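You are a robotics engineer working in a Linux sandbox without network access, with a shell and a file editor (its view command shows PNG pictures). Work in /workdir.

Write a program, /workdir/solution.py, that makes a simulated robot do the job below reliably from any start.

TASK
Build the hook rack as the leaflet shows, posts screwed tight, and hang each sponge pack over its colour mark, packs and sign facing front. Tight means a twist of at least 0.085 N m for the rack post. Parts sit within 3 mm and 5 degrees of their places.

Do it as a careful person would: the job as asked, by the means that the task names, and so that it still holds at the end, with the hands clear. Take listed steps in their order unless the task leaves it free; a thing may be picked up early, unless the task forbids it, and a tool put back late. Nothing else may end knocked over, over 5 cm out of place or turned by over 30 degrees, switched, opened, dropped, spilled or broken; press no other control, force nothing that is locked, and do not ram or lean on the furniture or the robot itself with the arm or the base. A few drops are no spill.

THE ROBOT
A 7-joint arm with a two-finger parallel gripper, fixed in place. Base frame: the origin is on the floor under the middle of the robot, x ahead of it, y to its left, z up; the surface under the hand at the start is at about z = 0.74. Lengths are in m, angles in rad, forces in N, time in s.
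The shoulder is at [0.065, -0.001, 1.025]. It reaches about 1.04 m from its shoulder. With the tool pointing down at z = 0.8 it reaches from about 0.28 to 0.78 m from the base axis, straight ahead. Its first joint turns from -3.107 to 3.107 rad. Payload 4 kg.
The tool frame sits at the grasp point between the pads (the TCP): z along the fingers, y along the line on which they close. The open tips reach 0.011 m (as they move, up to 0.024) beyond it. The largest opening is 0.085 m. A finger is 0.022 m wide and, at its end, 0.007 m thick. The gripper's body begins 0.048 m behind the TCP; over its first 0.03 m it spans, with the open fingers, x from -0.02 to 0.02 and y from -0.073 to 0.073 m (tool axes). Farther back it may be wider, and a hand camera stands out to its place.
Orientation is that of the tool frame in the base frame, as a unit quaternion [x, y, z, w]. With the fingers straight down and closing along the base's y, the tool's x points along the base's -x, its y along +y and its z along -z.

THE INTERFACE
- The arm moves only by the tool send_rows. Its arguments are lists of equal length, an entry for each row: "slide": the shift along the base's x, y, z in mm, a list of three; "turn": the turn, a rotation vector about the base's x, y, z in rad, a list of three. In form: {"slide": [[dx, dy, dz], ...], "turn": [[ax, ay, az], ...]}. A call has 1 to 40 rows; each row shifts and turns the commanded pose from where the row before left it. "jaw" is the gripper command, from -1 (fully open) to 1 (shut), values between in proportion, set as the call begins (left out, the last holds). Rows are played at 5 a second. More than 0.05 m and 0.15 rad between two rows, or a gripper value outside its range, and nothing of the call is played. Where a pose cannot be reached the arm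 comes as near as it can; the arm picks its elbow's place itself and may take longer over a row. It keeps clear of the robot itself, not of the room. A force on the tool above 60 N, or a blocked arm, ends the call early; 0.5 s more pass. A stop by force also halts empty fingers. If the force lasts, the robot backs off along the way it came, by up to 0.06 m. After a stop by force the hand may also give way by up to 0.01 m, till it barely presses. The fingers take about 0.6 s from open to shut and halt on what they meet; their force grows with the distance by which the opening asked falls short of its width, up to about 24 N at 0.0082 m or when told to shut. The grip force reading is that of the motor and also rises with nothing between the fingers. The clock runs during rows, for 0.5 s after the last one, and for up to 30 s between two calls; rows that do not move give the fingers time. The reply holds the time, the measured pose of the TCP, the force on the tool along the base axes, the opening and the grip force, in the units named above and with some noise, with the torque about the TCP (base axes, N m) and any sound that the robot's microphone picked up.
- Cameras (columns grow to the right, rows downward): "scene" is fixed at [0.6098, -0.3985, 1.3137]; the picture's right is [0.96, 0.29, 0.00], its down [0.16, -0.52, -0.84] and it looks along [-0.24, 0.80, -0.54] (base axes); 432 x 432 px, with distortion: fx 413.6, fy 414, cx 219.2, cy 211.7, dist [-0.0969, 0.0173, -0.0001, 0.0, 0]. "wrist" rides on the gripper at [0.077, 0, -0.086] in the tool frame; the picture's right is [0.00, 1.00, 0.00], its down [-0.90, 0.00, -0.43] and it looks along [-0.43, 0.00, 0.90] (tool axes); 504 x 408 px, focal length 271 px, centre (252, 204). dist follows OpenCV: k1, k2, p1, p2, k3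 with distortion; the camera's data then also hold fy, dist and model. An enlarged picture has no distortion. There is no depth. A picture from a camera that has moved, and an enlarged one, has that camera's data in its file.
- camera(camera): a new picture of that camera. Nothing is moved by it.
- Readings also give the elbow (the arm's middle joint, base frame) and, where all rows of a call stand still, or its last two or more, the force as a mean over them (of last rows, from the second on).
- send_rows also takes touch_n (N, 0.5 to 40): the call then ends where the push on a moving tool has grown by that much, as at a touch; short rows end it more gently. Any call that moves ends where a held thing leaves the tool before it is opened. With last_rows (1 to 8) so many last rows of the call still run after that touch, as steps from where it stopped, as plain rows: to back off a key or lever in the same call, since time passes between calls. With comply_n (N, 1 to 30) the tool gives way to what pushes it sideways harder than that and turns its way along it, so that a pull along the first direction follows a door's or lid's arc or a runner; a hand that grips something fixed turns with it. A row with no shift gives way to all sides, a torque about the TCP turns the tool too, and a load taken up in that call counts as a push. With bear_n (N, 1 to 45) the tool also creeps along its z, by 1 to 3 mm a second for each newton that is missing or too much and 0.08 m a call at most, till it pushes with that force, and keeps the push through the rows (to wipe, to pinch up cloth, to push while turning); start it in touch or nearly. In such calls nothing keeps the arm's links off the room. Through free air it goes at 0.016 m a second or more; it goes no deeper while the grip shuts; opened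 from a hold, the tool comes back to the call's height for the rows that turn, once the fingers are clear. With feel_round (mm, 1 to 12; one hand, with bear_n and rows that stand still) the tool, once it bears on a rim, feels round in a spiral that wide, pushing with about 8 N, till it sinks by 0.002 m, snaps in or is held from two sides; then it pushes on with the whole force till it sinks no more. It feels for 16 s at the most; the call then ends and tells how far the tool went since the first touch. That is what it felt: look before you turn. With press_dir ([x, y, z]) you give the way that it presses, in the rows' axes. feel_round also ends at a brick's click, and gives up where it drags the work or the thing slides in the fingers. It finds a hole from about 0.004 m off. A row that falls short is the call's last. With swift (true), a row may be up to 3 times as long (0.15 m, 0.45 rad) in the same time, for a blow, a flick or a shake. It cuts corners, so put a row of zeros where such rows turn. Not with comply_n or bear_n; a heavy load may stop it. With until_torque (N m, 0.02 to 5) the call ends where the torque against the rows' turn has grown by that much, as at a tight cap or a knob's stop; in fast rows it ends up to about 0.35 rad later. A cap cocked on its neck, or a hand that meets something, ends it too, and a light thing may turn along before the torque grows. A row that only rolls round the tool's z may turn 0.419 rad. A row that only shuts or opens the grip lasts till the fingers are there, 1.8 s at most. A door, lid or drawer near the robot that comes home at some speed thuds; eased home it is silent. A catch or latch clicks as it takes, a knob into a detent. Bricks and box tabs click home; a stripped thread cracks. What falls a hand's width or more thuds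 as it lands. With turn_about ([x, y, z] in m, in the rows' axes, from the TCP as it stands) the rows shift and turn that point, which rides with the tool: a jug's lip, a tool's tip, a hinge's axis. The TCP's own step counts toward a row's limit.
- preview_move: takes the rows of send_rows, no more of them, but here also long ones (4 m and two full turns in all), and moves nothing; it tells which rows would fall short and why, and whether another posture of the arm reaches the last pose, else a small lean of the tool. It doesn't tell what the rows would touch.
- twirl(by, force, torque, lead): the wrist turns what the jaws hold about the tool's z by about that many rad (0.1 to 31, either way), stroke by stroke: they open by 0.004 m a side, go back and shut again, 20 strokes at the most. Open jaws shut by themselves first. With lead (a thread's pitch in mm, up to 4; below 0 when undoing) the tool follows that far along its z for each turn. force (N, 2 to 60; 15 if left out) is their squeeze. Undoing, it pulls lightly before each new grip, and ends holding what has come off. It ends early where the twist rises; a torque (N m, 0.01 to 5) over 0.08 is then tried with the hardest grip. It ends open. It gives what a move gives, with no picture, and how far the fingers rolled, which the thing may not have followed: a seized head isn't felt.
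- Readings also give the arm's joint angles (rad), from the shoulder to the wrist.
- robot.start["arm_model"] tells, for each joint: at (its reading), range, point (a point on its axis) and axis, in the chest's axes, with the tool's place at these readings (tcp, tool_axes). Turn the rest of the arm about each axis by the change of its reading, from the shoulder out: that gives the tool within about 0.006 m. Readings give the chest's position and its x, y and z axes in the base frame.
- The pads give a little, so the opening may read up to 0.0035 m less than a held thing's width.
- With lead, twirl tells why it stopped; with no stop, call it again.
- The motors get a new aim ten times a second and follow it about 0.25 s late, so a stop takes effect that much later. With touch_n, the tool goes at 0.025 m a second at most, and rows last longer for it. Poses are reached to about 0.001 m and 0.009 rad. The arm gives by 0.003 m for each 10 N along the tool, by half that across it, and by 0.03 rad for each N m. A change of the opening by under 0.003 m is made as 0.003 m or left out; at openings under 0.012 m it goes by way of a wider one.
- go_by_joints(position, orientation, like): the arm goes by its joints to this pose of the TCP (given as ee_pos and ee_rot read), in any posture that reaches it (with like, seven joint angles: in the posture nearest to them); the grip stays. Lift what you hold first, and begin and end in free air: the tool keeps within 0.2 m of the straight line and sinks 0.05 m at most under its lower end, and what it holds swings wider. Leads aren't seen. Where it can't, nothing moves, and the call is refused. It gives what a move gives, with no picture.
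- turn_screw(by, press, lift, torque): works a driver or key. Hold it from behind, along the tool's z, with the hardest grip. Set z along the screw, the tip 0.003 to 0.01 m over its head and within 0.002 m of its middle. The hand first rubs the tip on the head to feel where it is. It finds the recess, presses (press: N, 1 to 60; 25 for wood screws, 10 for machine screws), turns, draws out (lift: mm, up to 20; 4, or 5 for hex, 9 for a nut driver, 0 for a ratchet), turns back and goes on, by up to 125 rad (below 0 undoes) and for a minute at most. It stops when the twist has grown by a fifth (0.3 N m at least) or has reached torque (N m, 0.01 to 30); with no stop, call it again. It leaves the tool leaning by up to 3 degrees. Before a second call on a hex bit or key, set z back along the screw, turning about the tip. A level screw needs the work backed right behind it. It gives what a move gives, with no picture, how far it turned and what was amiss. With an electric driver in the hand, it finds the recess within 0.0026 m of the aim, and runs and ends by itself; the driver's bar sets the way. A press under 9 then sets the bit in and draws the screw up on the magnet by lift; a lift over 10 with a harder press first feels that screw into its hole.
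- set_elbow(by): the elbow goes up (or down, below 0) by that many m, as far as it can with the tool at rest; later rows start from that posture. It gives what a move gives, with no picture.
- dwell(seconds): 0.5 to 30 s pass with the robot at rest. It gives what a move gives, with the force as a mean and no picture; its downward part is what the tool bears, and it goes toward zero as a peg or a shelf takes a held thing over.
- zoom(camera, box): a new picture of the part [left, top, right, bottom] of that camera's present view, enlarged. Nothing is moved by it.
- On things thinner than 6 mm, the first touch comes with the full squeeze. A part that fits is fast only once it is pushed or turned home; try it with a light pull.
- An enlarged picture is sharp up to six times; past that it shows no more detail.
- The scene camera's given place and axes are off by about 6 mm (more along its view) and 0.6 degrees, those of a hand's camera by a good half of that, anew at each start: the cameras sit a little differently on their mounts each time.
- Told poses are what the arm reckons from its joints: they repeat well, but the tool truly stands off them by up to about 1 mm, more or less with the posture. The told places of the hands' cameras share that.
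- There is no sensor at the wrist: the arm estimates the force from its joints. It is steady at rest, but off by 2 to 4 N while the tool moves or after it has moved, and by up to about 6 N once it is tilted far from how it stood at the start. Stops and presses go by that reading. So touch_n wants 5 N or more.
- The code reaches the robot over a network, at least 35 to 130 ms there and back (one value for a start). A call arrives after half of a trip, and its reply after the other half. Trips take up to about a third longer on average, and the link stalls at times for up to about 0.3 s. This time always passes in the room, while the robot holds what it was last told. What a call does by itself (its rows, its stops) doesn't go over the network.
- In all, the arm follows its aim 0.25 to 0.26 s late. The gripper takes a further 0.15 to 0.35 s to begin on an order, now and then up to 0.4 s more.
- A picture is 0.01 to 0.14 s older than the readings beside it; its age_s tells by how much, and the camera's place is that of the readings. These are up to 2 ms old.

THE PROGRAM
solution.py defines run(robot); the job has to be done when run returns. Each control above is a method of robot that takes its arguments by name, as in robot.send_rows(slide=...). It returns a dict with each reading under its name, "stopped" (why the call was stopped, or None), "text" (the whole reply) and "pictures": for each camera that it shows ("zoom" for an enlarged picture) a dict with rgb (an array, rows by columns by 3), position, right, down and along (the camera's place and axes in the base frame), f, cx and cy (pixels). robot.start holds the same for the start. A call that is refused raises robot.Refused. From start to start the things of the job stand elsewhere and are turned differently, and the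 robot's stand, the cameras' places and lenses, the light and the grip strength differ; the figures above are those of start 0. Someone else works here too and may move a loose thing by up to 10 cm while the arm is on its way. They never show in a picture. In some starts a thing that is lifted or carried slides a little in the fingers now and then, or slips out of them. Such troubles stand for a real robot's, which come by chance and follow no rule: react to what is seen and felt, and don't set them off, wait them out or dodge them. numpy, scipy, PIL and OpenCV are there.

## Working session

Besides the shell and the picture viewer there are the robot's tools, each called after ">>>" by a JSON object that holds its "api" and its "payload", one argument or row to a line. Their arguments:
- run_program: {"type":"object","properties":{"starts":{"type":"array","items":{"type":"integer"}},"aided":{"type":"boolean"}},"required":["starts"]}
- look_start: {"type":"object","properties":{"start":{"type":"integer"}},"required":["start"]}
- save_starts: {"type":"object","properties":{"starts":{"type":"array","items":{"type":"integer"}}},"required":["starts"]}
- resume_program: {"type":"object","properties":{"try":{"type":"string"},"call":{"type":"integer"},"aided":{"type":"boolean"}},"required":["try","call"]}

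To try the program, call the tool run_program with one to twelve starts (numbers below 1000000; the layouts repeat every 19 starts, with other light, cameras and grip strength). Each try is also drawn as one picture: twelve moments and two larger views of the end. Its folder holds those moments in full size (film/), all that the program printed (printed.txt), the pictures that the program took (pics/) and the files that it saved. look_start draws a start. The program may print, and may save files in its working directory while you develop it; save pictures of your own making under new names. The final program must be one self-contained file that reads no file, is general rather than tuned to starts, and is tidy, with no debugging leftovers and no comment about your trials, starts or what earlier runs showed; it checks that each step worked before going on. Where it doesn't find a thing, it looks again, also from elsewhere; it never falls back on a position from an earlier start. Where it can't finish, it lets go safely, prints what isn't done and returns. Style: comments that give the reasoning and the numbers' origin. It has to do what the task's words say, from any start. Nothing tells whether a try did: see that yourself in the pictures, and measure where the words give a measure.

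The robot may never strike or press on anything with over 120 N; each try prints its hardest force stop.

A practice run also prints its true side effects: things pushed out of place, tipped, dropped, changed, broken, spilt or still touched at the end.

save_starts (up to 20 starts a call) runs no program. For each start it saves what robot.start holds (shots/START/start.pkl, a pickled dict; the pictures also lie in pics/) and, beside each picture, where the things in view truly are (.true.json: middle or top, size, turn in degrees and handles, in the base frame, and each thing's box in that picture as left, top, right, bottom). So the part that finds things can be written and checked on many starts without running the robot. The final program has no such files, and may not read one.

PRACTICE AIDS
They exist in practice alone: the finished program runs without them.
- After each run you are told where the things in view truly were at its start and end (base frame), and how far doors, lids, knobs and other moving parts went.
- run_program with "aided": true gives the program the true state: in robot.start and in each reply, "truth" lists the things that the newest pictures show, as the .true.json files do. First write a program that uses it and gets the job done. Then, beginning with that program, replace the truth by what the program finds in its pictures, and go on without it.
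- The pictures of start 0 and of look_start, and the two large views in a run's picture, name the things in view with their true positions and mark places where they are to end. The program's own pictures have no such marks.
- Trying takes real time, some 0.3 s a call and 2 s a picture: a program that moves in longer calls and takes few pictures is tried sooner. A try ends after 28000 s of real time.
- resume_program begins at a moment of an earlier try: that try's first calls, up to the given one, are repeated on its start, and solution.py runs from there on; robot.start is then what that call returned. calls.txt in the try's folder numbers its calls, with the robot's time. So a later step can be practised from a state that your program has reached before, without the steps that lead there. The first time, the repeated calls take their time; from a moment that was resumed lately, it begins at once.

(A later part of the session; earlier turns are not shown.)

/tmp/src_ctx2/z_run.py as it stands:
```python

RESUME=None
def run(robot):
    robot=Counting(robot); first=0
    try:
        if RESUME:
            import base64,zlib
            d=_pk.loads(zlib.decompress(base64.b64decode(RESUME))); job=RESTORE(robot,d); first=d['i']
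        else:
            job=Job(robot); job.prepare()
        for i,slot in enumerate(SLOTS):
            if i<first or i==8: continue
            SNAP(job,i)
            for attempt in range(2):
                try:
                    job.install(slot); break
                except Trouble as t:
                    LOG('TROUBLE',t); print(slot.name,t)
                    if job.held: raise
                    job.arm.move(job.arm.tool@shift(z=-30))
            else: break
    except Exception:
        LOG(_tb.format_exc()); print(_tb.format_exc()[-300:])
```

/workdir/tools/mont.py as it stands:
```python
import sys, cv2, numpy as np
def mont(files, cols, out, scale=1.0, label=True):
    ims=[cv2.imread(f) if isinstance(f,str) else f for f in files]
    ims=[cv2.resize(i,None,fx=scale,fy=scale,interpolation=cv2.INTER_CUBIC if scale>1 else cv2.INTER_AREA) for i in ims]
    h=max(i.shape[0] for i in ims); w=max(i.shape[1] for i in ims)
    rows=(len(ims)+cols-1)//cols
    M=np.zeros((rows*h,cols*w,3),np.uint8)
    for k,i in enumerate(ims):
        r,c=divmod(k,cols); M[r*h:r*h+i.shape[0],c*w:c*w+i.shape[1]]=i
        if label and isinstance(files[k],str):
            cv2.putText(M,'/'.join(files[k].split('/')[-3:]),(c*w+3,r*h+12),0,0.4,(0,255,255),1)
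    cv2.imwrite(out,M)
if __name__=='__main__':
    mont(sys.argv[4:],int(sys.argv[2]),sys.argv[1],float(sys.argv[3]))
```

```bash
cd /workdir; cat src/y_debug.py src/z_run.py; cat /tmp/v.py; ls runs/031_start17 | head -30; grep -n -E "INJECT|TROUBLE|stock|close |CHECK" runs/031_start17/log.txt | cut -c1-260 | tail -30
```

```text
import pickle as _pk, traceback as _tb
_ST={'robot':None,'n':0,'truth':[],'views':[]}
INJECT={'hook':0.45,'max':2}
_RNG=np.random.default_rng()
def desc(T): return f"{T[:3,3].round(1)} yaw {bearing(T[:3,0])/DEG:.1f} z{T[:3,2].round(3)}"
def LOG(*a):
    np.set_printoptions(precision=2,suppress=True,linewidth=200)
    if _ST['robot'] is None: print(*a)
    else: print(f"[{_ST['n']}]",*a,file=open('log.txt','a'))
def MARK(s): LOG('MARK',s)
def KEEP(view,picture):
    if _ST['robot'] is not None:
        _pk.dump(dict(pic={k:v for k,v in picture.items() if k!='rgb'},jpg=cv2.imencode('.png',picture['rgb'])[1],tool=view.tool,opening=view.opening,mount=inv(view.told)@view.camera),open(f"v{_ST['n']:04d}.pkl",'wb'))
def TRUTH(t): return ''
class Counting:
    def __init__(s,r): s.r=r; s.start=r.start; s.Refused=r.Refused; _ST['robot']=r
    def __getattr__(s,k):
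        f=getattr(s.r,k)
        def g(**kw):
            _ST['n']+=1
            job=_ST.get('job')
            if k=='send_rows' and job is not None:
                if job.held is None: _ST['fuse']=None
                elif _ST.get('fuse') is None:
                    _ST['fuse']=int(_RNG.integers(22,48)) if _RNG.random()<INJECT.get(job.held.kind.name,0) and _ST.get('drops',0)<INJECT.get('max',99) else 10**6
                elif 'touch_n' not in kw or job.held.kind is PACKS:
                    n=len(kw['slide'])
                    if n>_ST['fuse'] and n>3:
                        m=max(1,_ST['fuse']); f(slide=kw['slide'][:m],turn=kw['turn'][:m]); _ST['n']+=1
                        r=f(slide=kw['slide'][m:m+3],turn=kw['turn'][m:m+3],jaw=float(1-(job.grip.width+12)/42.5))
                        _ST['fuse']=10**6; _ST['drops']=_ST.get('drops',0)+1
                        LOG('INJECT',job.held.kind.name,apply(inv(job.scene.base),1000*np.array(r['ee_pos'])).round())
                        return dict(r,stopped='test drop')
                    _ST['fuse']-=n
            return f(**kw)
        return g
def SNAP(job,i):
    K={k.name:k for k,_ in STOCK}
    def th(t): return (t.kind.name,t.pose,t.score,t.colour,t.faced)
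    s=job.scene; a=job.arm
    d=dict(n=_ST['n'],i=i,base=s.base,leaflet=s.leaflet,loose=[th(t) for t in s.loose],fitted={k:th(t) for k,t in s.fitted.items()},clutter=s.clutter.astype(np.float16),tc=s.table_colour,marks=job.mark_colours,ground=s.ground,strangers=s.strangers.astype(np.float16),
           arm={k:getattr(a,k) for k in ('shoulder','upper','fore','wrist','mount','lens')})
    _pk.dump(d,open(f'snap{i}_{job.setbacks}.pkl' if job.setbacks else f'snap{i}.pkl','wb')); LOG('SNAP',i,job.setbacks,'time',a.reply['time_s'])
def RESTORE(robot,d):
    K={k.name:k for k,_ in STOCK}
    def th(x):
        t=Thing(K[x[0]],x[1],x[2]); t.colour=x[3]; t.faced=x[4] if len(x)>4 else t.faced; return t
    job=Job.__new__(Job); a=Arm.__new__(Arm); a.robot=job.robot=robot; a.__dict__.update(d['arm']); job.arm=a
    job.held=job.grip=job.hold=None; job.surveyed=True; job.setbacks=0; _ST['n']=d['n']
    if robot is not None:
        a.note(robot.send_rows(slide=[[0,0,0]],turn=[[0,0,0]])); a.whole=View(robot.camera(camera='wrist')['pictures']['wrist']); a.size=np.array([504,408])
    s=job.scene=Scene(d['base']); s.leaflet=d['leaflet']; s.loose=[th(x) for x in d['loose']]; s.fitted={k:th(x) for k,x in d['fitted'].items()}
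    s.clutter=d['clutter'].astype(float); s.table_colour=d['tc']; job.mark_colours=d['marks']
    s.strangers=d.get('strangers',d['clutter']).astype(float)
    if 'ground' in d: s.ground=d['ground']
    else: s.note_ground(np.zeros((0,3)))
    return job
def REPORT(job):
    job.look_from(apply(job.scene.base,(0,0,100)),-170,0,260,35)
    r=job.robot.camera(camera='wrist'); T=r.get('truth') or []; job.arm.view(r['pictures']['wrist'])
    b=[t for t in T if t['name']=='hook rack base']
    if not b: return
    B=pose(1000*np.array(b[0]['centre'])-11*Z)@turn(Z*b[0]['yaw']*DEG)
    LOG('TRUE',*[f"{t['name'].split()[-1]}{apply(inv(B),1000*np.array(t['centre'])).round().astype(int).tolist()}y{wrap((t['yaw']-b[0]['yaw'])*DEG)/DEG:.0f}t{t.get('tilt')}".replace(' ','') for t in T if t['name'].split()[-1] in ('hook','pack','sign','bar','post')])

def VARIANT(job,slot,route):
    v=_ST.get('variant'); arm=job.arm
    if not v or slot.kind is not SIGNS: return
    back=job.scene.base[:3,1]
    for dy,dz,tilt in v:
        arm.move(pose(dy*back+dz*Z)@turn(job.scene.base[:3,0]*tilt*DEG,apply(job.scene.base,(0,BAR_Y,BAR_Z+18)))@arm.tool,1.0)
        LOG('variant',dy,dz,tilt,(arm.force@job.scene.base[:3,:3]).round(1))
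def TILTS(job):
    r=job.robot.camera(camera='scene'); T=r.get('truth') or []
    LOG('TILTS',_ST.get('variant'),[(t['name'].split()[-1][0],t.get('tilt')) for t in T if t['name'].split()[-1] in ('hook','sign','bar')])

RESUME=None
DRILL=None
def run(robot):
    global SETBACKS
    SETBACKS=5
    robot=Counting(robot)
    try:
        if RESUME:
            import base64,zlib
            d=_pk.loads(zlib.decompress(base64.b64decode(RESUME))); job=RESTORE(robot,d)
        else:
            job=Job(robot)
        _ST['job']=job
        ok=job.build()
        for k in range(DRILL[1] if DRILL else 0):
            if not ok: break
            LOG('DRILL',k); _ST['drops']=0
            thing=job.scene.fitted.pop(DRILL[0]); job.scene.loose.append(thing)
            try: job.park(thing)
            except Trouble as t: LOG('TROUBLE',t); job.setbacks+=1
            ok=job.build()
        if not ok: job.give_up()
        print('DONE' if ok else ('NOT DONE',job.undone()[0].name if job.undone() else ''))
        SNAP(job,99); REPORT(job)
    except Exception:
        LOG(_tb.format_exc()); print(_tb.format_exc()[-300:])
exec(open('/workdir/tools/dev.py').read())
run=sys.argv[1]; ims=[]
for n in sys.argv[2:]:
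    v=kept(run,int(n)); im=np.ascontiguousarray(cv2.resize(v.rgb[:,:,::-1],(504,408))); cv2.putText(im,n,(5,20),0,0.7,(0,0,255),2); ims.append(im)
while len(ims)%3: ims.append(ims[0]*0)
cv2.imwrite('view/a.png',np.vstack([np.hstack(ims[i:i+3]) for i in range(0,len(ims),3)]))
calls.txt
film
film.png
log.txt
pics
printed.txt
snap0.pkl
snap1.pkl
snap2.pkl
snap3.pkl
snap4.pkl
snap4_1.pkl
snap5_1.pkl
snap5_2.pkl
snap5_3.pkl
snap5_4.pkl
snap5_5.pkl
snap99_6.pkl
solution.py
v0005.pkl
v0007.pkl
v0008.pkl
v0010.pkl
v0011.pkl
v0013.pkl
v0014.pkl
v0016.pkl
v0017.pkl
v0019.pkl
v0020.pkl
191:[641] close hook [378.5 332.8 728.9] yaw 44.2 z[ 0.03  0.06 -1.  ] 0.27 [ 12.29 -12.15 -11.46]
192:[641] stock sign408,302,766:0.74 pack184,398,785:0.74 pack333,540,785:0.72 pack297,488,785:0.73 holder575,130,759:0.83 hook396,307,747:0.41
193:[650] close hook [421.3 289.1 756.6] yaw -135.8 z[-0.02  0.05  1.  ] 0.28 [5.47 2.86 0.54]
194:[650] stock sign407,303,765:0.76 pack184,398,785:0.74 pack333,540,785:0.72 pack297,488,785:0.73 holder575,130,759:0.83 hook341,370,748:0.57
195:[659] close hook [359.9 349.9 754.7] yaw -136.0 z[-0.03 -0.07  1.  ] 0.27 [-1.18  0.97 -0.37]
196:[659] stock sign408,302,766:0.73 pack184,398,785:0.74 pack333,540,785:0.72 pack297,488,785:0.73 holder575,130,759:0.83 hook363,346,756:0.52
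199:[692] stock sign408,303,766:0.76 pack184,399,785:0.78 pack333,540,785:0.72 pack297,489,785:0.69 holder575,130,760:0.83 hook362,345,759:0.53
200:[701] close hook [395.6 314.2 757.4] yaw -135.8 z[-0.03  0.    1.  ] 0.35 [ 13.54  -9.78 -10.46]
201:[701] stock sign408,303,766:0.75 pack185,398,785:0.74 pack333,540,785:0.72 pack297,488,785:0.72 holder575,130,760:0.83 hook342,368,752:0.43
203:[711] close hook [362.8 346.9 754.5] yaw -135.8 z[-0.04 -0.06  1.  ] 0.3 [ 1.3  -0.27 -4.61]
204:[711] stock sign408,302,766:0.74 pack185,398,785:0.74 pack333,540,785:0.72 pack297,489,785:0.70 holder575,130,760:0.83 hook355,352,747:0.36
205:[720] close hook [376.2 334.2 734.6] yaw 44.3 z[ 0.04 -0.12 -0.99] 0.27 [ 0.86  3.57 -7.85]
206:[720] stock sign407,302,766:0.75 pack184,398,785:0.72 pack333,540,785:0.72 pack297,488,785:0.70 holder575,130,760:0.83 hook396,307,749:0.41
207:[720] TROUBLE no hook is to be found 
209:[727] close hook [419.4 291.7 769.4] yaw -135.9 z[-0.22  0.28  0.93] 0.32 [6.44 1.66 2.36]
210:[727] stock sign407,302,761:0.71 pack184,398,785:0.72 pack333,540,785:0.72 pack297,488,785:0.70 holder575,130,760:0.83 hook343,367,748:0.45
211:[736] close hook [371.6 343.2 732.7] yaw 45.1 z[ 0.16  0.07 -0.98] 0.26 [ 7.05 -3.75 -9.37]
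212:[736] stock sign407,303,766:0.73 pack184,398,785:0.72 pack333,540,785:0.72 pack297,489,785:0.71 holder575,130,760:0.83 hook372,330,745:0.39
213:[745] close hook [399.2 311.7 759.8] yaw -135.7 z[-0.06  0.1   0.99] 0.39 [7.79 0.93 3.07]
214:[745] stock sign408,302,766:0.75 pack185,398,785:0.79 pack333,540,785:0.72 pack297,488,785:0.69 holder575,130,760:0.83 hook398,312,758:0.49
215:[754] close hook [426.  284.  759.2] yaw -136.9 z[ 0.05 -0.05  1.  ] 0.27 [ 7.9  -6.81 -4.89]
216:[754] stock sign407,303,766:0.76 pack185,398,785:0.79 pack333,540,785:0.72 pack297,488,785:0.69 holder575,130,760:0.83 hook369,342,752:0.51
218:[786] stock sign408,303,766:0.71 pack184,399,784:0.71 pack333,540,785:0.72 pack297,489,785:0.66 holder575,130,760:0.82 hook368,342,754:0.57
219:[795] close hook [337.7 359.4 751.4] yaw 44.8 z[-0.17  0.12  0.98] 0.28 [-8.89 -3.56 -3.96]
220:[795] stock sign408,302,766:0.75 pack185,398,785:0.75 pack333,540,785:0.72 pack297,488,785:0.70 holder575,130,760:0.82 hook345,367,754:0.50
221:[804] close hook [323.1 387.  739.9] yaw -134.1 z[-0.2   0.12 -0.97] 0.28 [ -0.51  -0.39 -12.49]
222:[804] stock sign407,303,765:0.75 pack185,398,785:0.75 pack333,540,785:0.72 pack297,489,785:0.68 holder575,130,760:0.82 hook391,319,746:0.54
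223:[813] close hook [408.1 293.5 746. ] yaw -136.1 z[ 0.14 -0.12  0.98] 0.38 [-4.13 -3.8  -3.03]
224:[813] stock sign408,302,765:0.76 pack185,398,785:0.75 pack333,540,785:0.72 pack297,489,785:0.68 holder575,130,760:0.82 hook344,360,753:0.51
225:[813] TROUBLE no hook is to be found 
```

```bash
cd /workdir; cat tools/dev.py; ls runs/031_start17/film | head; tail -5 runs/031_start17/log.txt | cut -c1-600
```

```text
import sys,os,glob,pickle,json,time
sys.path.insert(0,'/workdir/tools')
_src=''.join(open(f).read() for f in sorted(glob.glob('/workdir/src/[a-y]_*.py')))
open('/tmp/_lib.py','w').write(_src)
exec(compile(_src,'/tmp/_lib.py','exec'))
from mont import mont
np.set_printoptions(precision=2,suppress=True,linewidth=170)
def load(f): return pickle.load(open(f,'rb'))
def draw(view,items,scale=1,others=None,im=None):
    im=np.ascontiguousarray(view.rgb[:,:,::-1].astype(np.uint8)) if im is None else im
    im=cv2.resize(im,None,fx=scale,fy=scale,interpolation=cv2.INTER_CUBIC)
    for it in items:
        e=view.edges(it[0],it[1],others)
        for q in view.project(apply(it[1],e[:,:3]))[0]:
            cv2.circle(im,tuple(int(round(((c+.5)*scale-.5)*16)) for c in q),12,it[2] if len(it)>2 else (0,0,255),-1,cv2.LINE_AA,4)
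    return im
def desc(T):
    return f"{T[:3,3]} yaw {bearing(T[:3,0])/DEG:.2f} z{T[:3,2].round(3)}"
def dataset(s,run='006'):
    d=load(f'/workdir/runs/{run}_start{s}/data.pkl')
    V={}
    for v in d['views']:
        w=View(v['pic'],tool=v['tool'],opening=v['opening']); V.setdefault(v['tag'],[]).append(w)
    tr={}
    for t in d['start']['truth']+[t for v in d['views'] for t in (v['truth'] or [])]: tr[(t['name'],tuple(t['centre']))]=t
    return V,list(tr.values())
STARTS=(14,0,1,3,5,6,16,17,18)
def kept(run,n):
    d=load(f'/workdir/runs/{run}/v{n:04d}.pkl'); p=dict(d['pic'],rgb=cv2.imdecode(d['jpg'],1))
    return View(p,d['mount'],d['tool'],d['opening'])
def views_of(run,lo,hi,big=None):
    out=[]
    for f in sorted(glob.glob(f'/workdir/runs/{run}/v*.pkl')):
        n=int(f[-8:-4])
        if lo<=n<=hi:
            v=kept(run,n); v.n=n
            if big is None or (v.rgb.shape[1]>600)==big: out.append(v)
    return out
def crop(v,p,r=70,size=400,items=()):
    q=v.project(np.array(p,float))[0].round().astype(int); k=size/(2*r)
    im=np.pad(v.rgb[:,:,::-1].astype(np.uint8),((600,600),(600,600),(0,0)))
    q=np.clip(q,-500,1100)
    im=cv2.resize(im[q[1]+600-r:q[1]+600+r,q[0]+600-r:q[0]+600+r],(size,size),interpolation=cv2.INTER_CUBIC)
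    for it in items:
        for u in v.project(apply(it[1],v.edges(it[0],it[1])[:,:3]))[0]:
            cv2.circle(im,tuple(int(round(((c+.5)*k-.5)*16)) for c in u-q+r),10,it[2] if len(it)>2 else (0,0,255),-1,cv2.LINE_AA,4)
    return im
00_0s.png
01_29s.png
02_95s.png
03_129s.png
04_168s.png
05_331s.png
06_554s.png
07_688s.png
08_859s.png
09_1076s.png
[813] stock sign408,302,765:0.76 pack185,398,785:0.75 pack333,540,785:0.72 pack297,489,785:0.68 holder575,130,760:0.82 hook344,360,753:0.51
[813] TROUBLE no hook is to be found 
[816] SNAP 99 6 time 1716.9
[818] elbow 0.8 [0.134, 0.229, -0.712, 1.986, 0.347, 0.534, -0.321] [0.134, 0.229, -0.712, 1.986, 0.347, 0.534, -0.321] [ 0.   0.  -0.1]
[819] TRUE bar[0,35,141]y-180t0 hook[0,6,137]y0t3 hook[-69,6,137]y0t3 hook[-2,-152,29]y-11t56 pack[-214,-35,45]y-2t0 pack[-214,27,45]y-30t0 pack[-255,-175,45]y-13t0 sign[-17,-124,26]y-11t0 post[-125,36,91]y23t0 post[125,35,91]y-38t0
```

```bash
cd /workdir; ls runs/031_start17 | grep -E "^v0(6[3-9]|70)" | tr '\n' ' '; grep -n -E "INJECT|TROUBLE" runs/031_start17/log.txt | cut -c1-200; python3 /tmp/v.py 031_start17 694 695 697 698 700 701
```

```text
v0631.pkl v0632.pkl v0634.pkl v0635.pkl v0637.pkl v0638.pkl v0640.pkl v0641.pkl v0643.pkl v0644.pkl v0646.pkl v0647.pkl v0649.pkl v0650.pkl v0652.pkl v0653.pkl v0655.pkl v0656.pkl v0658.pkl v0659.pkl v0665.pkl v0670.pkl v0675.pkl v0680.pkl v0686.pkl v0692.pkl v0694.pkl v0695.pkl v0697.pkl v0698.pkl v0700.pkl v0701.pkl v0704.pkl v0705.pkl v0707.pkl v0708.pkl 90:[251] INJECT hook [ -8. -85. 188.]
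92:[251] TROUBLE the arm stopped: test drop 
149:[437] TROUBLE no hook is to be found 
167:[530] TROUBLE no hook is to be found 
187:[625] TROUBLE no hook is to be found 
207:[720] TROUBLE no hook is to be found 
225:[813] TROUBLE no hook is to be found 
```

View /workdir/view/a.png

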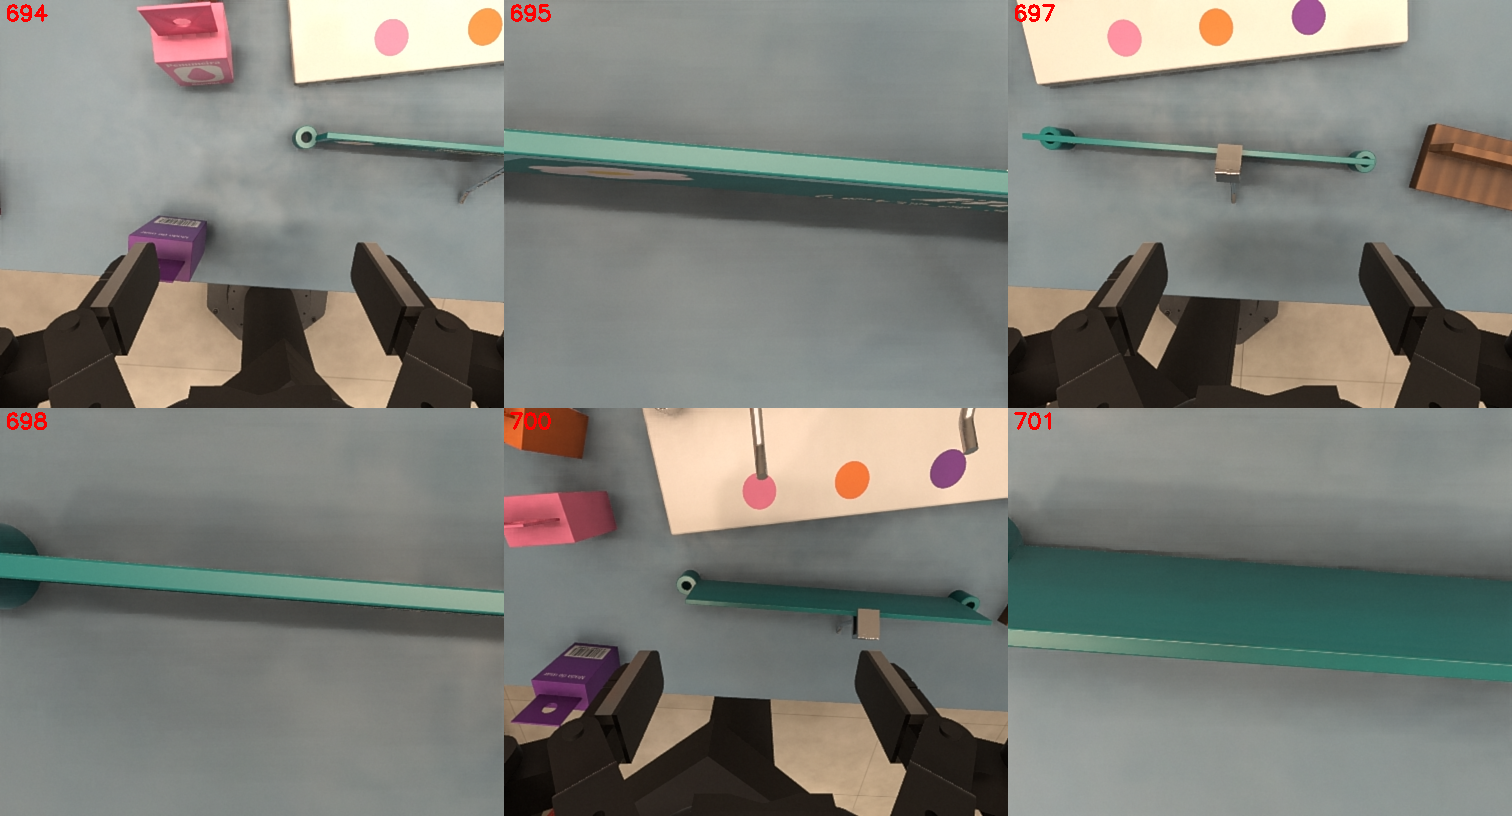

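```bash
cd /workdir; cat src/d_vision.py; cat src/c_models.py
```

```text
# ---------------------------------------------------------------- measuring in pictures

class View:
    """A picture with its camera's pose, and the hand that stood in its way."""

    def __init__(self, picture, mount=np.eye(4), tool=None, opening=85):
        self.rgb = np.asarray(picture["rgb"], np.uint8)
        self.told = pose(1000 * np.array(picture["position"]),
                         frame(np.array(picture["along"]), np.array(picture["down"])))
        self.focal = picture["f"]
        self.centre = np.array([picture["cx"], picture["cy"]]) - 0.5
        self.tool, self.opening, self.blurs = tool, opening, {}
        self.remount(mount)

    def remount(self, mount):
        self.camera = self.told @ mount
        self.eye = self.camera[:3, 3]

    def narrowed(self, columns):
        """The same view with fewer pixels."""
        scale = columns / self.rgb.shape[1]
        cx, cy = (self.centre + 0.5) * scale
        picture = dict(rgb=cv2.resize(self.rgb, None, fx=scale, fy=scale, interpolation=cv2.INTER_AREA),
                       position=self.eye / 1000, down=self.camera[:3, 1], along=self.camera[:3, 2],
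                       f=self.focal * scale, cx=cx, cy=cy)
        return View(picture, tool=self.tool, opening=self.opening)

    def project(self, points):
        """Pixels, and depths along the view."""
        p = (points - self.eye) @ self.camera[:3, :3]
        depth = np.maximum(p[..., 2], 1.0)
        return self.centre + self.focal * p[..., :2] / depth[..., None], depth

    def contains(self, points, border=3):
        pixels, _ = self.project(points)
        return ((pixels > border) & (pixels < np.array(self.rgb.shape[1::-1]) - 1 - border)).all(-1)

    def rays(self, pixels=None):
        if pixels is None:
            pixels = np.dstack(np.meshgrid(*map(np.arange, self.rgb.shape[1::-1])))
        rays = np.concatenate([(pixels - self.centre) / self.focal, np.ones_like(pixels[..., :1])], -1)
        return unit(rays) @ self.camera[:3, :3].T

    def on_plane(self, pixels, height):
        rays = self.rays(pixels)
        return self.eye + rays * (height - self.eye[2]) / np.minimum(rays[..., 2:], -1e-3)

    def silhouette(self, shape, grow=0):
        """The pixels that a shape covers, with a rim of so many more."""
        mask = np.zeros(self.rgb.shape[:2], np.uint8)
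        for solid in shape.solids:
            pixels, depth = self.project(Shape([solid]).corners)
            if depth.min() > 1:
                cv2.fillConvexPoly(mask, cv2.convexHull(np.int32(np.clip(pixels.round(), -9999, 9999))), 1)
        return cv2.dilate(mask, np.ones((2 * grow + 1,) * 2)) > 0

    @cached_property
    def open(self):
        """The pixels that the hand leaves free."""
        return ~self.silhouette(Shape(hand(round(self.opening)).solids[:11]).moved(self.tool), 3)

    def colours(self, points, blur=0.0):
        """The colours at a two-dimensional array of points; blur is in pixels."""
        level = int(np.clip(np.round(np.log2(max(blur, 0.1) / 0.7)), -1, 3))
        if level not in self.blurs:
            self.blurs[level] = cv2.GaussianBlur(self.rgb, (0, 0), 0.7 * 2.0 ** level)
        pixels = self.project(points)[0].astype(np.float32)
        return np.float32(cv2.remap(self.blurs[level], pixels, None, cv2.INTER_LINEAR,
                                    borderMode=cv2.BORDER_REPLICATE))

    def shows(self, points, others=None):
        """Which points lie in the picture with neither the hand nor the other things before them."""
        seen = self.contains(points)
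        if self.tool is not None and seen.any():
            back = inv(self.tool)
            fingers = Shape(hand(round(self.opening)).solids[:12])
            seen[seen] = ~fingers.hides(apply(back, points[seen]), apply(back, self.eye), 1.0)
        if others is not None and seen.any():
            seen[seen] = ~others.hides(points[seen], self.eye, -0.3)
        return seen

    def edges(self, shape, T, others=None):
        """A shape's edges that show here, in the shape's own frame."""
        edges = shape.edges(apply(inv(T), self.eye))
        points = apply(T, edges[:, :3])
        side_on = np.linalg.norm(np.cross(edges[:, 3:] @ T[:3, :3].T, unit(points - self.eye)), axis=1)
        return edges[self.shows(points, others) & (side_on > 0.2)]

    def seek(self, edges, T, reach):
        """Look across each edge, within reach, for the picture's own edge.

        Gives the points, the directions searched, the offsets found, and their weights (0 to 1).
        """
        points, along = apply(T, edges[:, :3]), edges[:, 3:] @ T[:3, :3].T
        across = unit(np.cross(along, points - self.eye))
        pixel = np.median(self.project(points)[1]) / self.focal
        reach = max(reach, 1.5 * pixel)
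        offsets = np.linspace(-1.4, 1.4, 15) * reach
        step = offsets[1] - offsets[0]
        grid = points[:, None] + offsets[:, None] * across[:, None]
        # Three lines side by side average the grain away.
        profile = sum(self.colours(grid + side * max(step, pixel) * along[:, None], 0.6 * step / pixel)
                      for side in (-1.5, 0, 1.5)) / 3
        slope = np.linalg.norm(profile[:, 2:] - profile[:, :-2], axis=2) * max(1, 0.7 * pixel / step)
        left, mid, right = slope[:, :-2], slope[:, 1:-1], slope[:, 2:]
        peak = (mid >= left) & (mid > right)
        where = offsets[2:-2] + step * (right - left) / np.maximum(4 * mid - 2 * left - 2 * right, 1e-6) * peak
        # Faint edges of shiny parts must count nearly as much as their glaring highlights.
        merit = peak * mid ** 2 / (mid ** 2 + EDGE_CONTRAST ** 2) * np.exp(-(where / reach) ** 2)
        best = np.arange(len(points)), merit.argmax(1)
        return points, across, where[best], merit[best]

    def confirms(self, edges, T, reach):
        """How many of the edge samples the picture confirms, in place and in direction."""
        points, across, offset, weight = self.seek(edges, T, reach)
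        pixel = np.median(self.project(points)[1]) / self.focal
        ways = np.stack([across, np.cross(across, unit(points - self.eye))], 1) * max(pixel, reach * 0.43)
        points = (points + offset[:, None] * across)[:, None]
        slope = ((self.colours(points + ways, 0.7) - self.colours(points - ways, 0.7)) ** 2).sum(2)
        return weight @ ((slope[:, 0] - slope[:, 1]) / (slope.sum(1) + 1))


EDGE_CONTRAST = 10.0  # grey levels; grain stays under about a third of it


def stitch(a, b, c, d):
    """Four quarters (top row first) as one picture. Each has its own exposure, which the seams reveal."""
    seams = [(a[:, -1], b[:, 0]), (c[:, -1], d[:, 0]), (a[-1], c[0]), (b[-1], d[0])]
    steps = [np.median(np.log((q.sum(1) + 1.0) / (p.sum(1) + 1.0))) for p, q in seams]
    gains = np.exp(np.linalg.pinv([[1, -1, 0, 0], [0, 0, 1, -1], [1, 0, -1, 0], [0, 1, 0, -1]]) @ steps)
    a, b, c, d = (gain * tile for gain, tile in zip(gains, (a, b, c, d)))
    return np.uint8(np.clip(np.vstack([np.hstack([a, b]), np.hstack([c, d])]).round(), 0, 255))


def twist_rows(points, across, about):
    """How offsets across edges change with a small shift and a small turn about a point."""
    return np.hstack([across, np.cross(points - about, across)])


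def nudge(twist, about):
    return pose(twist[:3]) @ turn(twist[3:], about)


def fit(shape, T, views, slack, reaches=(4, 2, 1, 0.5), others=None, axes=np.eye(3), about=None):
    """Refine a pose on the edges in the views.

    slack tells how far the pose may be off: three shifts in mm and three turns in degrees, along
    the given axes, about the given point. Gives the pose and the share of edges that matched.
    """
    about = apply(T, shape.corners.mean(0)) if about is None else about
    scale = np.kron(np.eye(2), axes) * np.array(slack) * [1, 1, 1, DEG, DEG, DEG]
    start, state = T, np.zeros(6)
    for reach in reaches:
        seen = [(view, view.edges(shape, T, others)) for view in views]
        seen = [(view, edges) for view, edges in seen if len(edges) > 5]
        if not seen:
            return T, 0.0
        for _ in range(3):
            points, across, offset, weight = map(np.concatenate, zip(*[v.seek(e, T, reach) for v, e in seen]))
            rows = twist_rows(points, across, about + (scale @ state)[:3]) @ scale
            # Neighbouring samples err alike, so each counts as if it were off by the whole reach.
            weighted = rows.T * weight / max(reach, 0.7) ** 2
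            state += np.linalg.solve(weighted @ rows + np.eye(6), weighted @ offset - state)
            T = nudge(scale @ state, about) @ start
    return T, match(shape, T, views, others, min(0.7, 2 * reaches[-1]))


def best_fit(shape, guesses, *arguments, jolts=0):
    """The best fit from several guesses. The first is the likeliest, so the others must beat it clearly.

    Highlights and shadows run beside the true edges and may catch a fit; jolts of 3 mm shake it free.
    """
    fits = [fit(shape, T, *arguments) for T in guesses]
    T, score = fits[np.argmax([score + 0.03 * (i == 0) for i, (_, score) in enumerate(fits)])]
    size = np.repeat([3, 6 / np.ptp(shape.corners, axis=0).max()], 3)
    for jolt in np.random.default_rng(0).normal(size=(jolts, 6)) * size:
        other, better = fit(shape, nudge(jolt, apply(T, shape.corners.mean(0))) @ T, *arguments)
        if better > score + 0.015:
            T, score = other, better
    return T, score


def match(shape, T, views, others=None, reach=0.7):
    """The share of a shape's edges that the views confirm."""
    total, count = 0.0, 15
    for view in views:
        edges = view.edges(shape, T, others)
        if len(edges) > 5:
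            total += view.confirms(edges, T, reach)
            count += len(edges)
    return total / count

# ---------------------------------------------------------------- the parts and the hand
# Sizes were measured in rectified close-ups. Each part's frame has z up and y to the back, as
# the part sits in the finished rack, and its origin in the middle of the face that it rests on.

PLATE = 12.0                        # thickness of the base
STUDS = ((-125, 35), (125, 35))     # M8, 10 mm high
MARKS = (-70, 0, 70)                # x of the colour marks, and of the notches above them
MARK_Y, MARK_RADIUS = -35, 12.9
SHOULDER, POST_HEIGHT = 120.0, 157.0
BAR_HEIGHT, NOTCH_FLOOR = 18.0, 15.0
RING_HEIGHT, BORE = 18.0, 4.65      # the rings at the ends of bar and sign, and their inner radius
ROD_Z, BEND_Y, HOOK_TIP = -13.9, -54.3, (0, -63.1, -8.1)
RAIL = 40.0                         # height of the rail on which the hooks wait in their holder
HOLE_Z = 74.0                       # the 10 mm hole in a pack's tab


def rings():
    solids = [rod((x, 0, 0), (x, 0, RING_HEIGHT), 8.7) for x, _ in STUDS]
    return solids, [circle((x, 0, z), BORE, step=1) for x, _ in STUDS for z in (0, RING_HEIGHT)]


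def bar_shape():
    solids, drawn = rings()
    solids.append(box((-117, 117), (-3, 3), (0, NOTCH_FLOOR)))
    limits = [-117, *[x + side * 11.7 for x in MARKS for side in (-1, 1)], 117]
    solids += [box(xs, (-3, 3), (NOTCH_FLOOR, BAR_HEIGHT)) for xs in zip(limits[::2], limits[1::2])]
    drawn += [line((x + side * 8.6, -3, NOTCH_FLOOR), (x + side * 8.6, 3, NOTCH_FLOOR), step=1)
              for x in MARKS for side in (-1, 1)]
    return Shape(solids, drawn, step=3)


BASE = Shape([box((-145, 145), (-60, 60), (0, PLATE))]
             + [rod((x, y, PLATE), (x, y, PLATE + 9), 3.9) for x, y in STUDS],
             [circle((x, MARK_Y, PLATE + 0.2), MARK_RADIUS, step=2) for x in MARKS], step=6)
POST = Shape([rod((0, 0, 0), (0, 0, 14), 15), rod((0, 0, 14), (0, 0, SHOULDER), 7),
              rod((0, 0, SHOULDER), (0, 0, 153), 4), rod((0, 0, 153), (0, 0, POST_HEIGHT), 2.5)])
BAR = bar_shape()
# From close above, a ring's top shows its bore and both edges of its chamfer. The box only makes it a shape.
RIMS = Shape([box((-1, 1), (-1, 1), (8, 10))],
             [circle((x, 0, z), radius, step=step) for x, _ in STUDS
              for z, radius, step in ((RING_HEIGHT, BORE, 0.6), (RING_HEIGHT, 8.1, 1.5), (RING_HEIGHT - 0.8, 8.9, 1.5))])
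SIGN = Shape(rings()[0] + [box((-117.7, 117.7), (-2, 2), (4, 51.8))], rings()[1], step=4)
HOOK = Shape([box((-8, 8), (-6.3, 6.3), (0, 3)), box((-8, 8), (-6.3, -3.3), (-19, 0)),
              box((-8, 8), (3.3, 6.3), (-19, 0)), rod((0, -6.3, ROD_Z), (0, BEND_Y, ROD_Z), 1.75),
              rod((0, BEND_Y, ROD_Z), HOOK_TIP, 1.75)], step=1.5)
# A pack is 44 x 30 mm, but its rounded edges show 0.4 mm further in.
PACK = Shape([box((-21.6, 21.6), (-14.6, 14.6), (0, 59.7)), box((-17.7, 17.7), (-0.75, 0.75), (59.7, 90))],
             [circle((0, y, HOLE_Z), 5, Y, step=1.2) for y in (-0.75, 0.75)])
HOLDER = Shape([box((-65, 65), (-35, 20), (0, 12)), box((-65, 65), (-3, 3), (12, RAIL))], step=4)
LEAFLET = Shape([rod((0, 0, 0), (0, 192, 265), (210, 1))], step=6)
LEAFLET_FOOT = Shape([rod((0, 0, 0), (0, 58, 80), (210, 1))], step=6)  # what pictures of the table show of it


def fingertip(opening):
    """How far the tips reach beyond the TCP: 11 mm when open, more as the 57.5 mm links swing in."""
    return np.sqrt(57.5 ** 2 - (opening / 2 - 5.7) ** 2) - 33.0


def pads(opening):
    tip = fingertip(opening)
    return [box((-11, 11), (side * opening / 2, side * (opening / 2 + 7)), (tip - 37.5, tip))
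            for side in (-1, 1)]


@lru_cache(None)
def hand(opening):
    """The gripper, its cameras and the wrist in the tool frame, sized from scene pictures."""
    tip, y = fingertip(opening), opening / 2
    solids = pads(opening)
    for s in (-1, 1):
        solids += [box((-7, 7), (s * y, s * (y + 13)), (tip - 37.5, tip - 8)),
                   rod((0, s * (y + 8), tip - 40), (0, s * (y + 25), tip - 52), (14, 7)),
                   rod((0, s * (y + 7.5), tip - 45), (0, s * 13, -77), (20, 6.5)),
                   rod((0, s * (y + 25), tip - 52), (0, s * (54 + y / 4), -68 - y / 2), (14, 8))]
    return Shape(solids + [box((-20, 20), (-38, 38), (-80, -48)),
                           box((-20, 20), (-60, 60), (-98, -70)),
                           rod((0, 0, -90), (0, 0, -200), 39),
                           rod((0, 0, -200), (0, 0, -360), 46),
                           box((-56, -30), (-16, 16), (-120, -82)),
                           box((35, 98), (-18, 18), (-125, -82)),
                           box((35, 75), (-46, 46), (-165, -138))])
```

```bash
cd /workdir; grep -n -v -E "elbow|twirl|hover|rack " runs/031_start1/log.txt | cut -c1-230 | sed -n '/INJECT/,$p' | head -70
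```

```text
112:[255] INJECT hook [-91.  21. 216.]
113:[255] stopped [564.9 214.5 954.7] [0.4 0.5 0.6] 25.2 test drop None
114:[255] TROUBLE the arm stopped: test drop 
115:[267] close hook [569.5 211.5 754. ] yaw 116.5 z[-0.01  0.09  1.  ] 0.13 [ 3.92 -0.46 -4.11]
116:[267] stock sign430,227,766:0.82 pack308,377,785:0.73 pack236,345,785:0.71 pack326,466,785:0.70 holder615,21,760:0.78 hook607,1,770:0.61 hook565,18,770:0.60 hook528,349,757:0.52
117:[267] SNAP 3 1 time 680.5
118:[273] close hook [618.1  27.2 780.2] yaw -22.0 z[-0.02 -0.05  1.  ] 0.67 [ 0.24 -0.07  0.42]
119:[273] plan hook True 0.85 (12.6, 28.6, array([ 0.,  0., -1.]), array([558.43,  -0.07,   0.85,  -0.36]), array([563.84,   0.  ,   1.08,   1.69]))
122:[280] closed 12.9 31.2 [ 0.9  0.7 -0.6]
123:[282] hold [0.02 0.14 0.36] [-0.01  0.49 -0.1 ] 0.58
124:[284] hold [0.02 0.1  0.77] [-0.15  1.55  0.  ] 0.69
125:[286] hold [-0.02  0.07  0.58] [-0.23  1.91  0.09] 0.72
127:[289] hold [-0.02  0.37  0.86] [-0.36  1.96  0.11] 0.7
128:[289] short 0.47 0.42 [ 0.5 -0.1  0.3] 12.9
130:[298] CHECK left hook [-1.26 -0.09  0.25] [0.42 0.5  0.09] 1.3 0.71 734.0
131:[298] SNAP 4 1 time 734.0
132:[304] close hook [576.3  44.2 779.9] yaw -22.6 z[-0.01 -0.06  1.  ] 0.7 [-0.06  0.06 -0.07]
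133:[304] plan hook True 0.39 (12.6, 28.6, array([ 0.,  0., -1.]), array([518.67,  -0.08,   0.76,  -0.39]), array([560.2 ,  -0.  ,   1.07,   1.56]))
136:[311] closed 12.9 30.7 [ 0.  -0.4  0.1]
137:[313] hold [-0.05  0.13 -0.14] [-0.01  0.06 -0.01] 0.62
138:[315] hold [-0.07  0.29  0.17] [-0.11  1.34 -0.09] 0.66
139:[317] hold [-0.21  0.31  0.13] [-0.09  1.05  0.08] 0.67
141:[320] hold [-0.31  0.47  0.15] [-0.12  0.1   0.3 ] 0.68
142:[320] short 0.43 0.46 [0.2 0.5 1.4] 12.9
144:[329] CHECK middle hook [-0.7  -0.13  0.4 ] [0.28 0.28 0.18] 0.8 0.72 783.7
145:[329] SNAP 5 1 time 783.7
146:[335] close hook [539.1 321.2 760.8] yaw -55.0 z[-0.78 -0.63  0.01] 0.63 [-0.37 -0.46  0.72]
147:[335] plan hook True inf None
148:[335] plan hook False inf None
149:[335] plan hook False inf None
150:[335] plan hook False inf None
151:[335] plan hook False inf None
152:[335] shove hook [49.29 -8.41 -0.02] [-0.78  0.13 -0.62] [692.01   0.72   1.68   0.83]
153:[343] TROUBLE there is no clear way for the hand 
154:[344] TROUBLE there is no clear way for the hand 
155:[345] TROUBLE there is no clear way for the hand 
156:[346] TROUBLE there is no clear way for the hand 
157:[356] close hook [515.4 363.6 760.3] yaw -41.6 z[-0.81 -0.58 -0.03] 0.54 [-2.92 -3.3  -0.83]
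158:[356] SNAP 5 5 time 858.0
159:[362] close hook [515.2 363.4 760.4] yaw -59.1 z[-0.82 -0.58  0.01] 0.58 [-0.09 -0.13 -0.24]
160:[362] plan hook True inf None
161:[362] plan hook False inf None
162:[362] plan hook False inf None
163:[362] plan hook False inf None
164:[362] plan hook False inf None
165:[362] shove hook [-10.65 -16.93   0.02] [ 0.04  0.25 -0.97] [676.66  -0.07   1.44  -0.63]
166:[376] close hook [530.  369.7 768. ] yaw -9.7 z[-0.45 -0.89 -0.1 ] 0.34 [-15.64  -1.5    3.05]
167:[376] stock sign430,226,765:0.83 pack309,377,785:0.70 pack236,345,785:0.71 pack326,466,785:0.70 holder615,21,760:0.78 hook513,388,760:0.48
168:[385] close hook [534.4 366.3 760.3] yaw -28.2 z[-0.53 -0.85 -0.01] 0.63 [ 1.03 -0.04 -2.88]
169:[385] plan hook True inf None
170:[385] plan hook False inf None
171:[385] plan hook False inf None
172:[385] plan hook False 2.29 (3.5, 19.5, array([ 0.94, -0.34, -0.  ]), array([627.97,  -0.25,   1.12,   2.11]), array([553.28,   0.08,   0.55,  -0.22]))
175:[392] closed 3.9 27.5 [ 0.4 -0.2 -0.4]
176:[394] hold [ 0.1   0.05 -0.59] [ 0.   -1.18 -0.07] 0.43
177:[396] hold [-0.1  -0.06 -0.02] [ 0.06 -0.88 -0.11] 0.49
178:[398] hold [-0.14 -0.09 -0.05] [-0.02 -0.64  0.14] 0.5
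179:[408] close hook [647.   79.9 748.7] yaw -179.6 z[ 0.02  1.   -0.  ] 0.61 [-0.06 -1.02 -1.94]
180:[408] plan hook True 3.65 (12.6, 28.6, array([ 0.71,  0.  , -0.71]), array([690.76,   0.64,   1.61,   0.99]), array([560.84,  -0.78,   1.29,   2.26]))
183:[415] closed 12.9 30.5 [ 0.3 -2.1  1.2]
184:[417] hold [0.03 0.23 0.02] [-0.12  0.73  0.1 ] 0.73
185:[419] hold [-0.59  0.25  0.76] [-0.01  0.61  0.03] 0.68
186:[421] hold [-2.35  0.26  2.54] [-0.04 -2.12  0.09] 0.68
189:[424] stopped [656.  120.6 767.4] [-0.4  3.3  0.7] 12.9 stopped in row 16: the force on the tool changed by as much as was asked; the commanded po None
190:[429] SNAP 99 6 time 1040.8
191:[431] TRUE bar[0,34,141]y0t0 hook[0,5,137]y0t3 hook[-71,6,137]y0t3 hook[-220,-38,10]y-34t4 pack[186,142,45]y-165t0 pack[250,79,45]y155t0 pack[201,221,45]y-128t0 sign[-7,125,26]y-174t0 post[-125,35,91]y-7t0 post[125,34,91]y14t0
```

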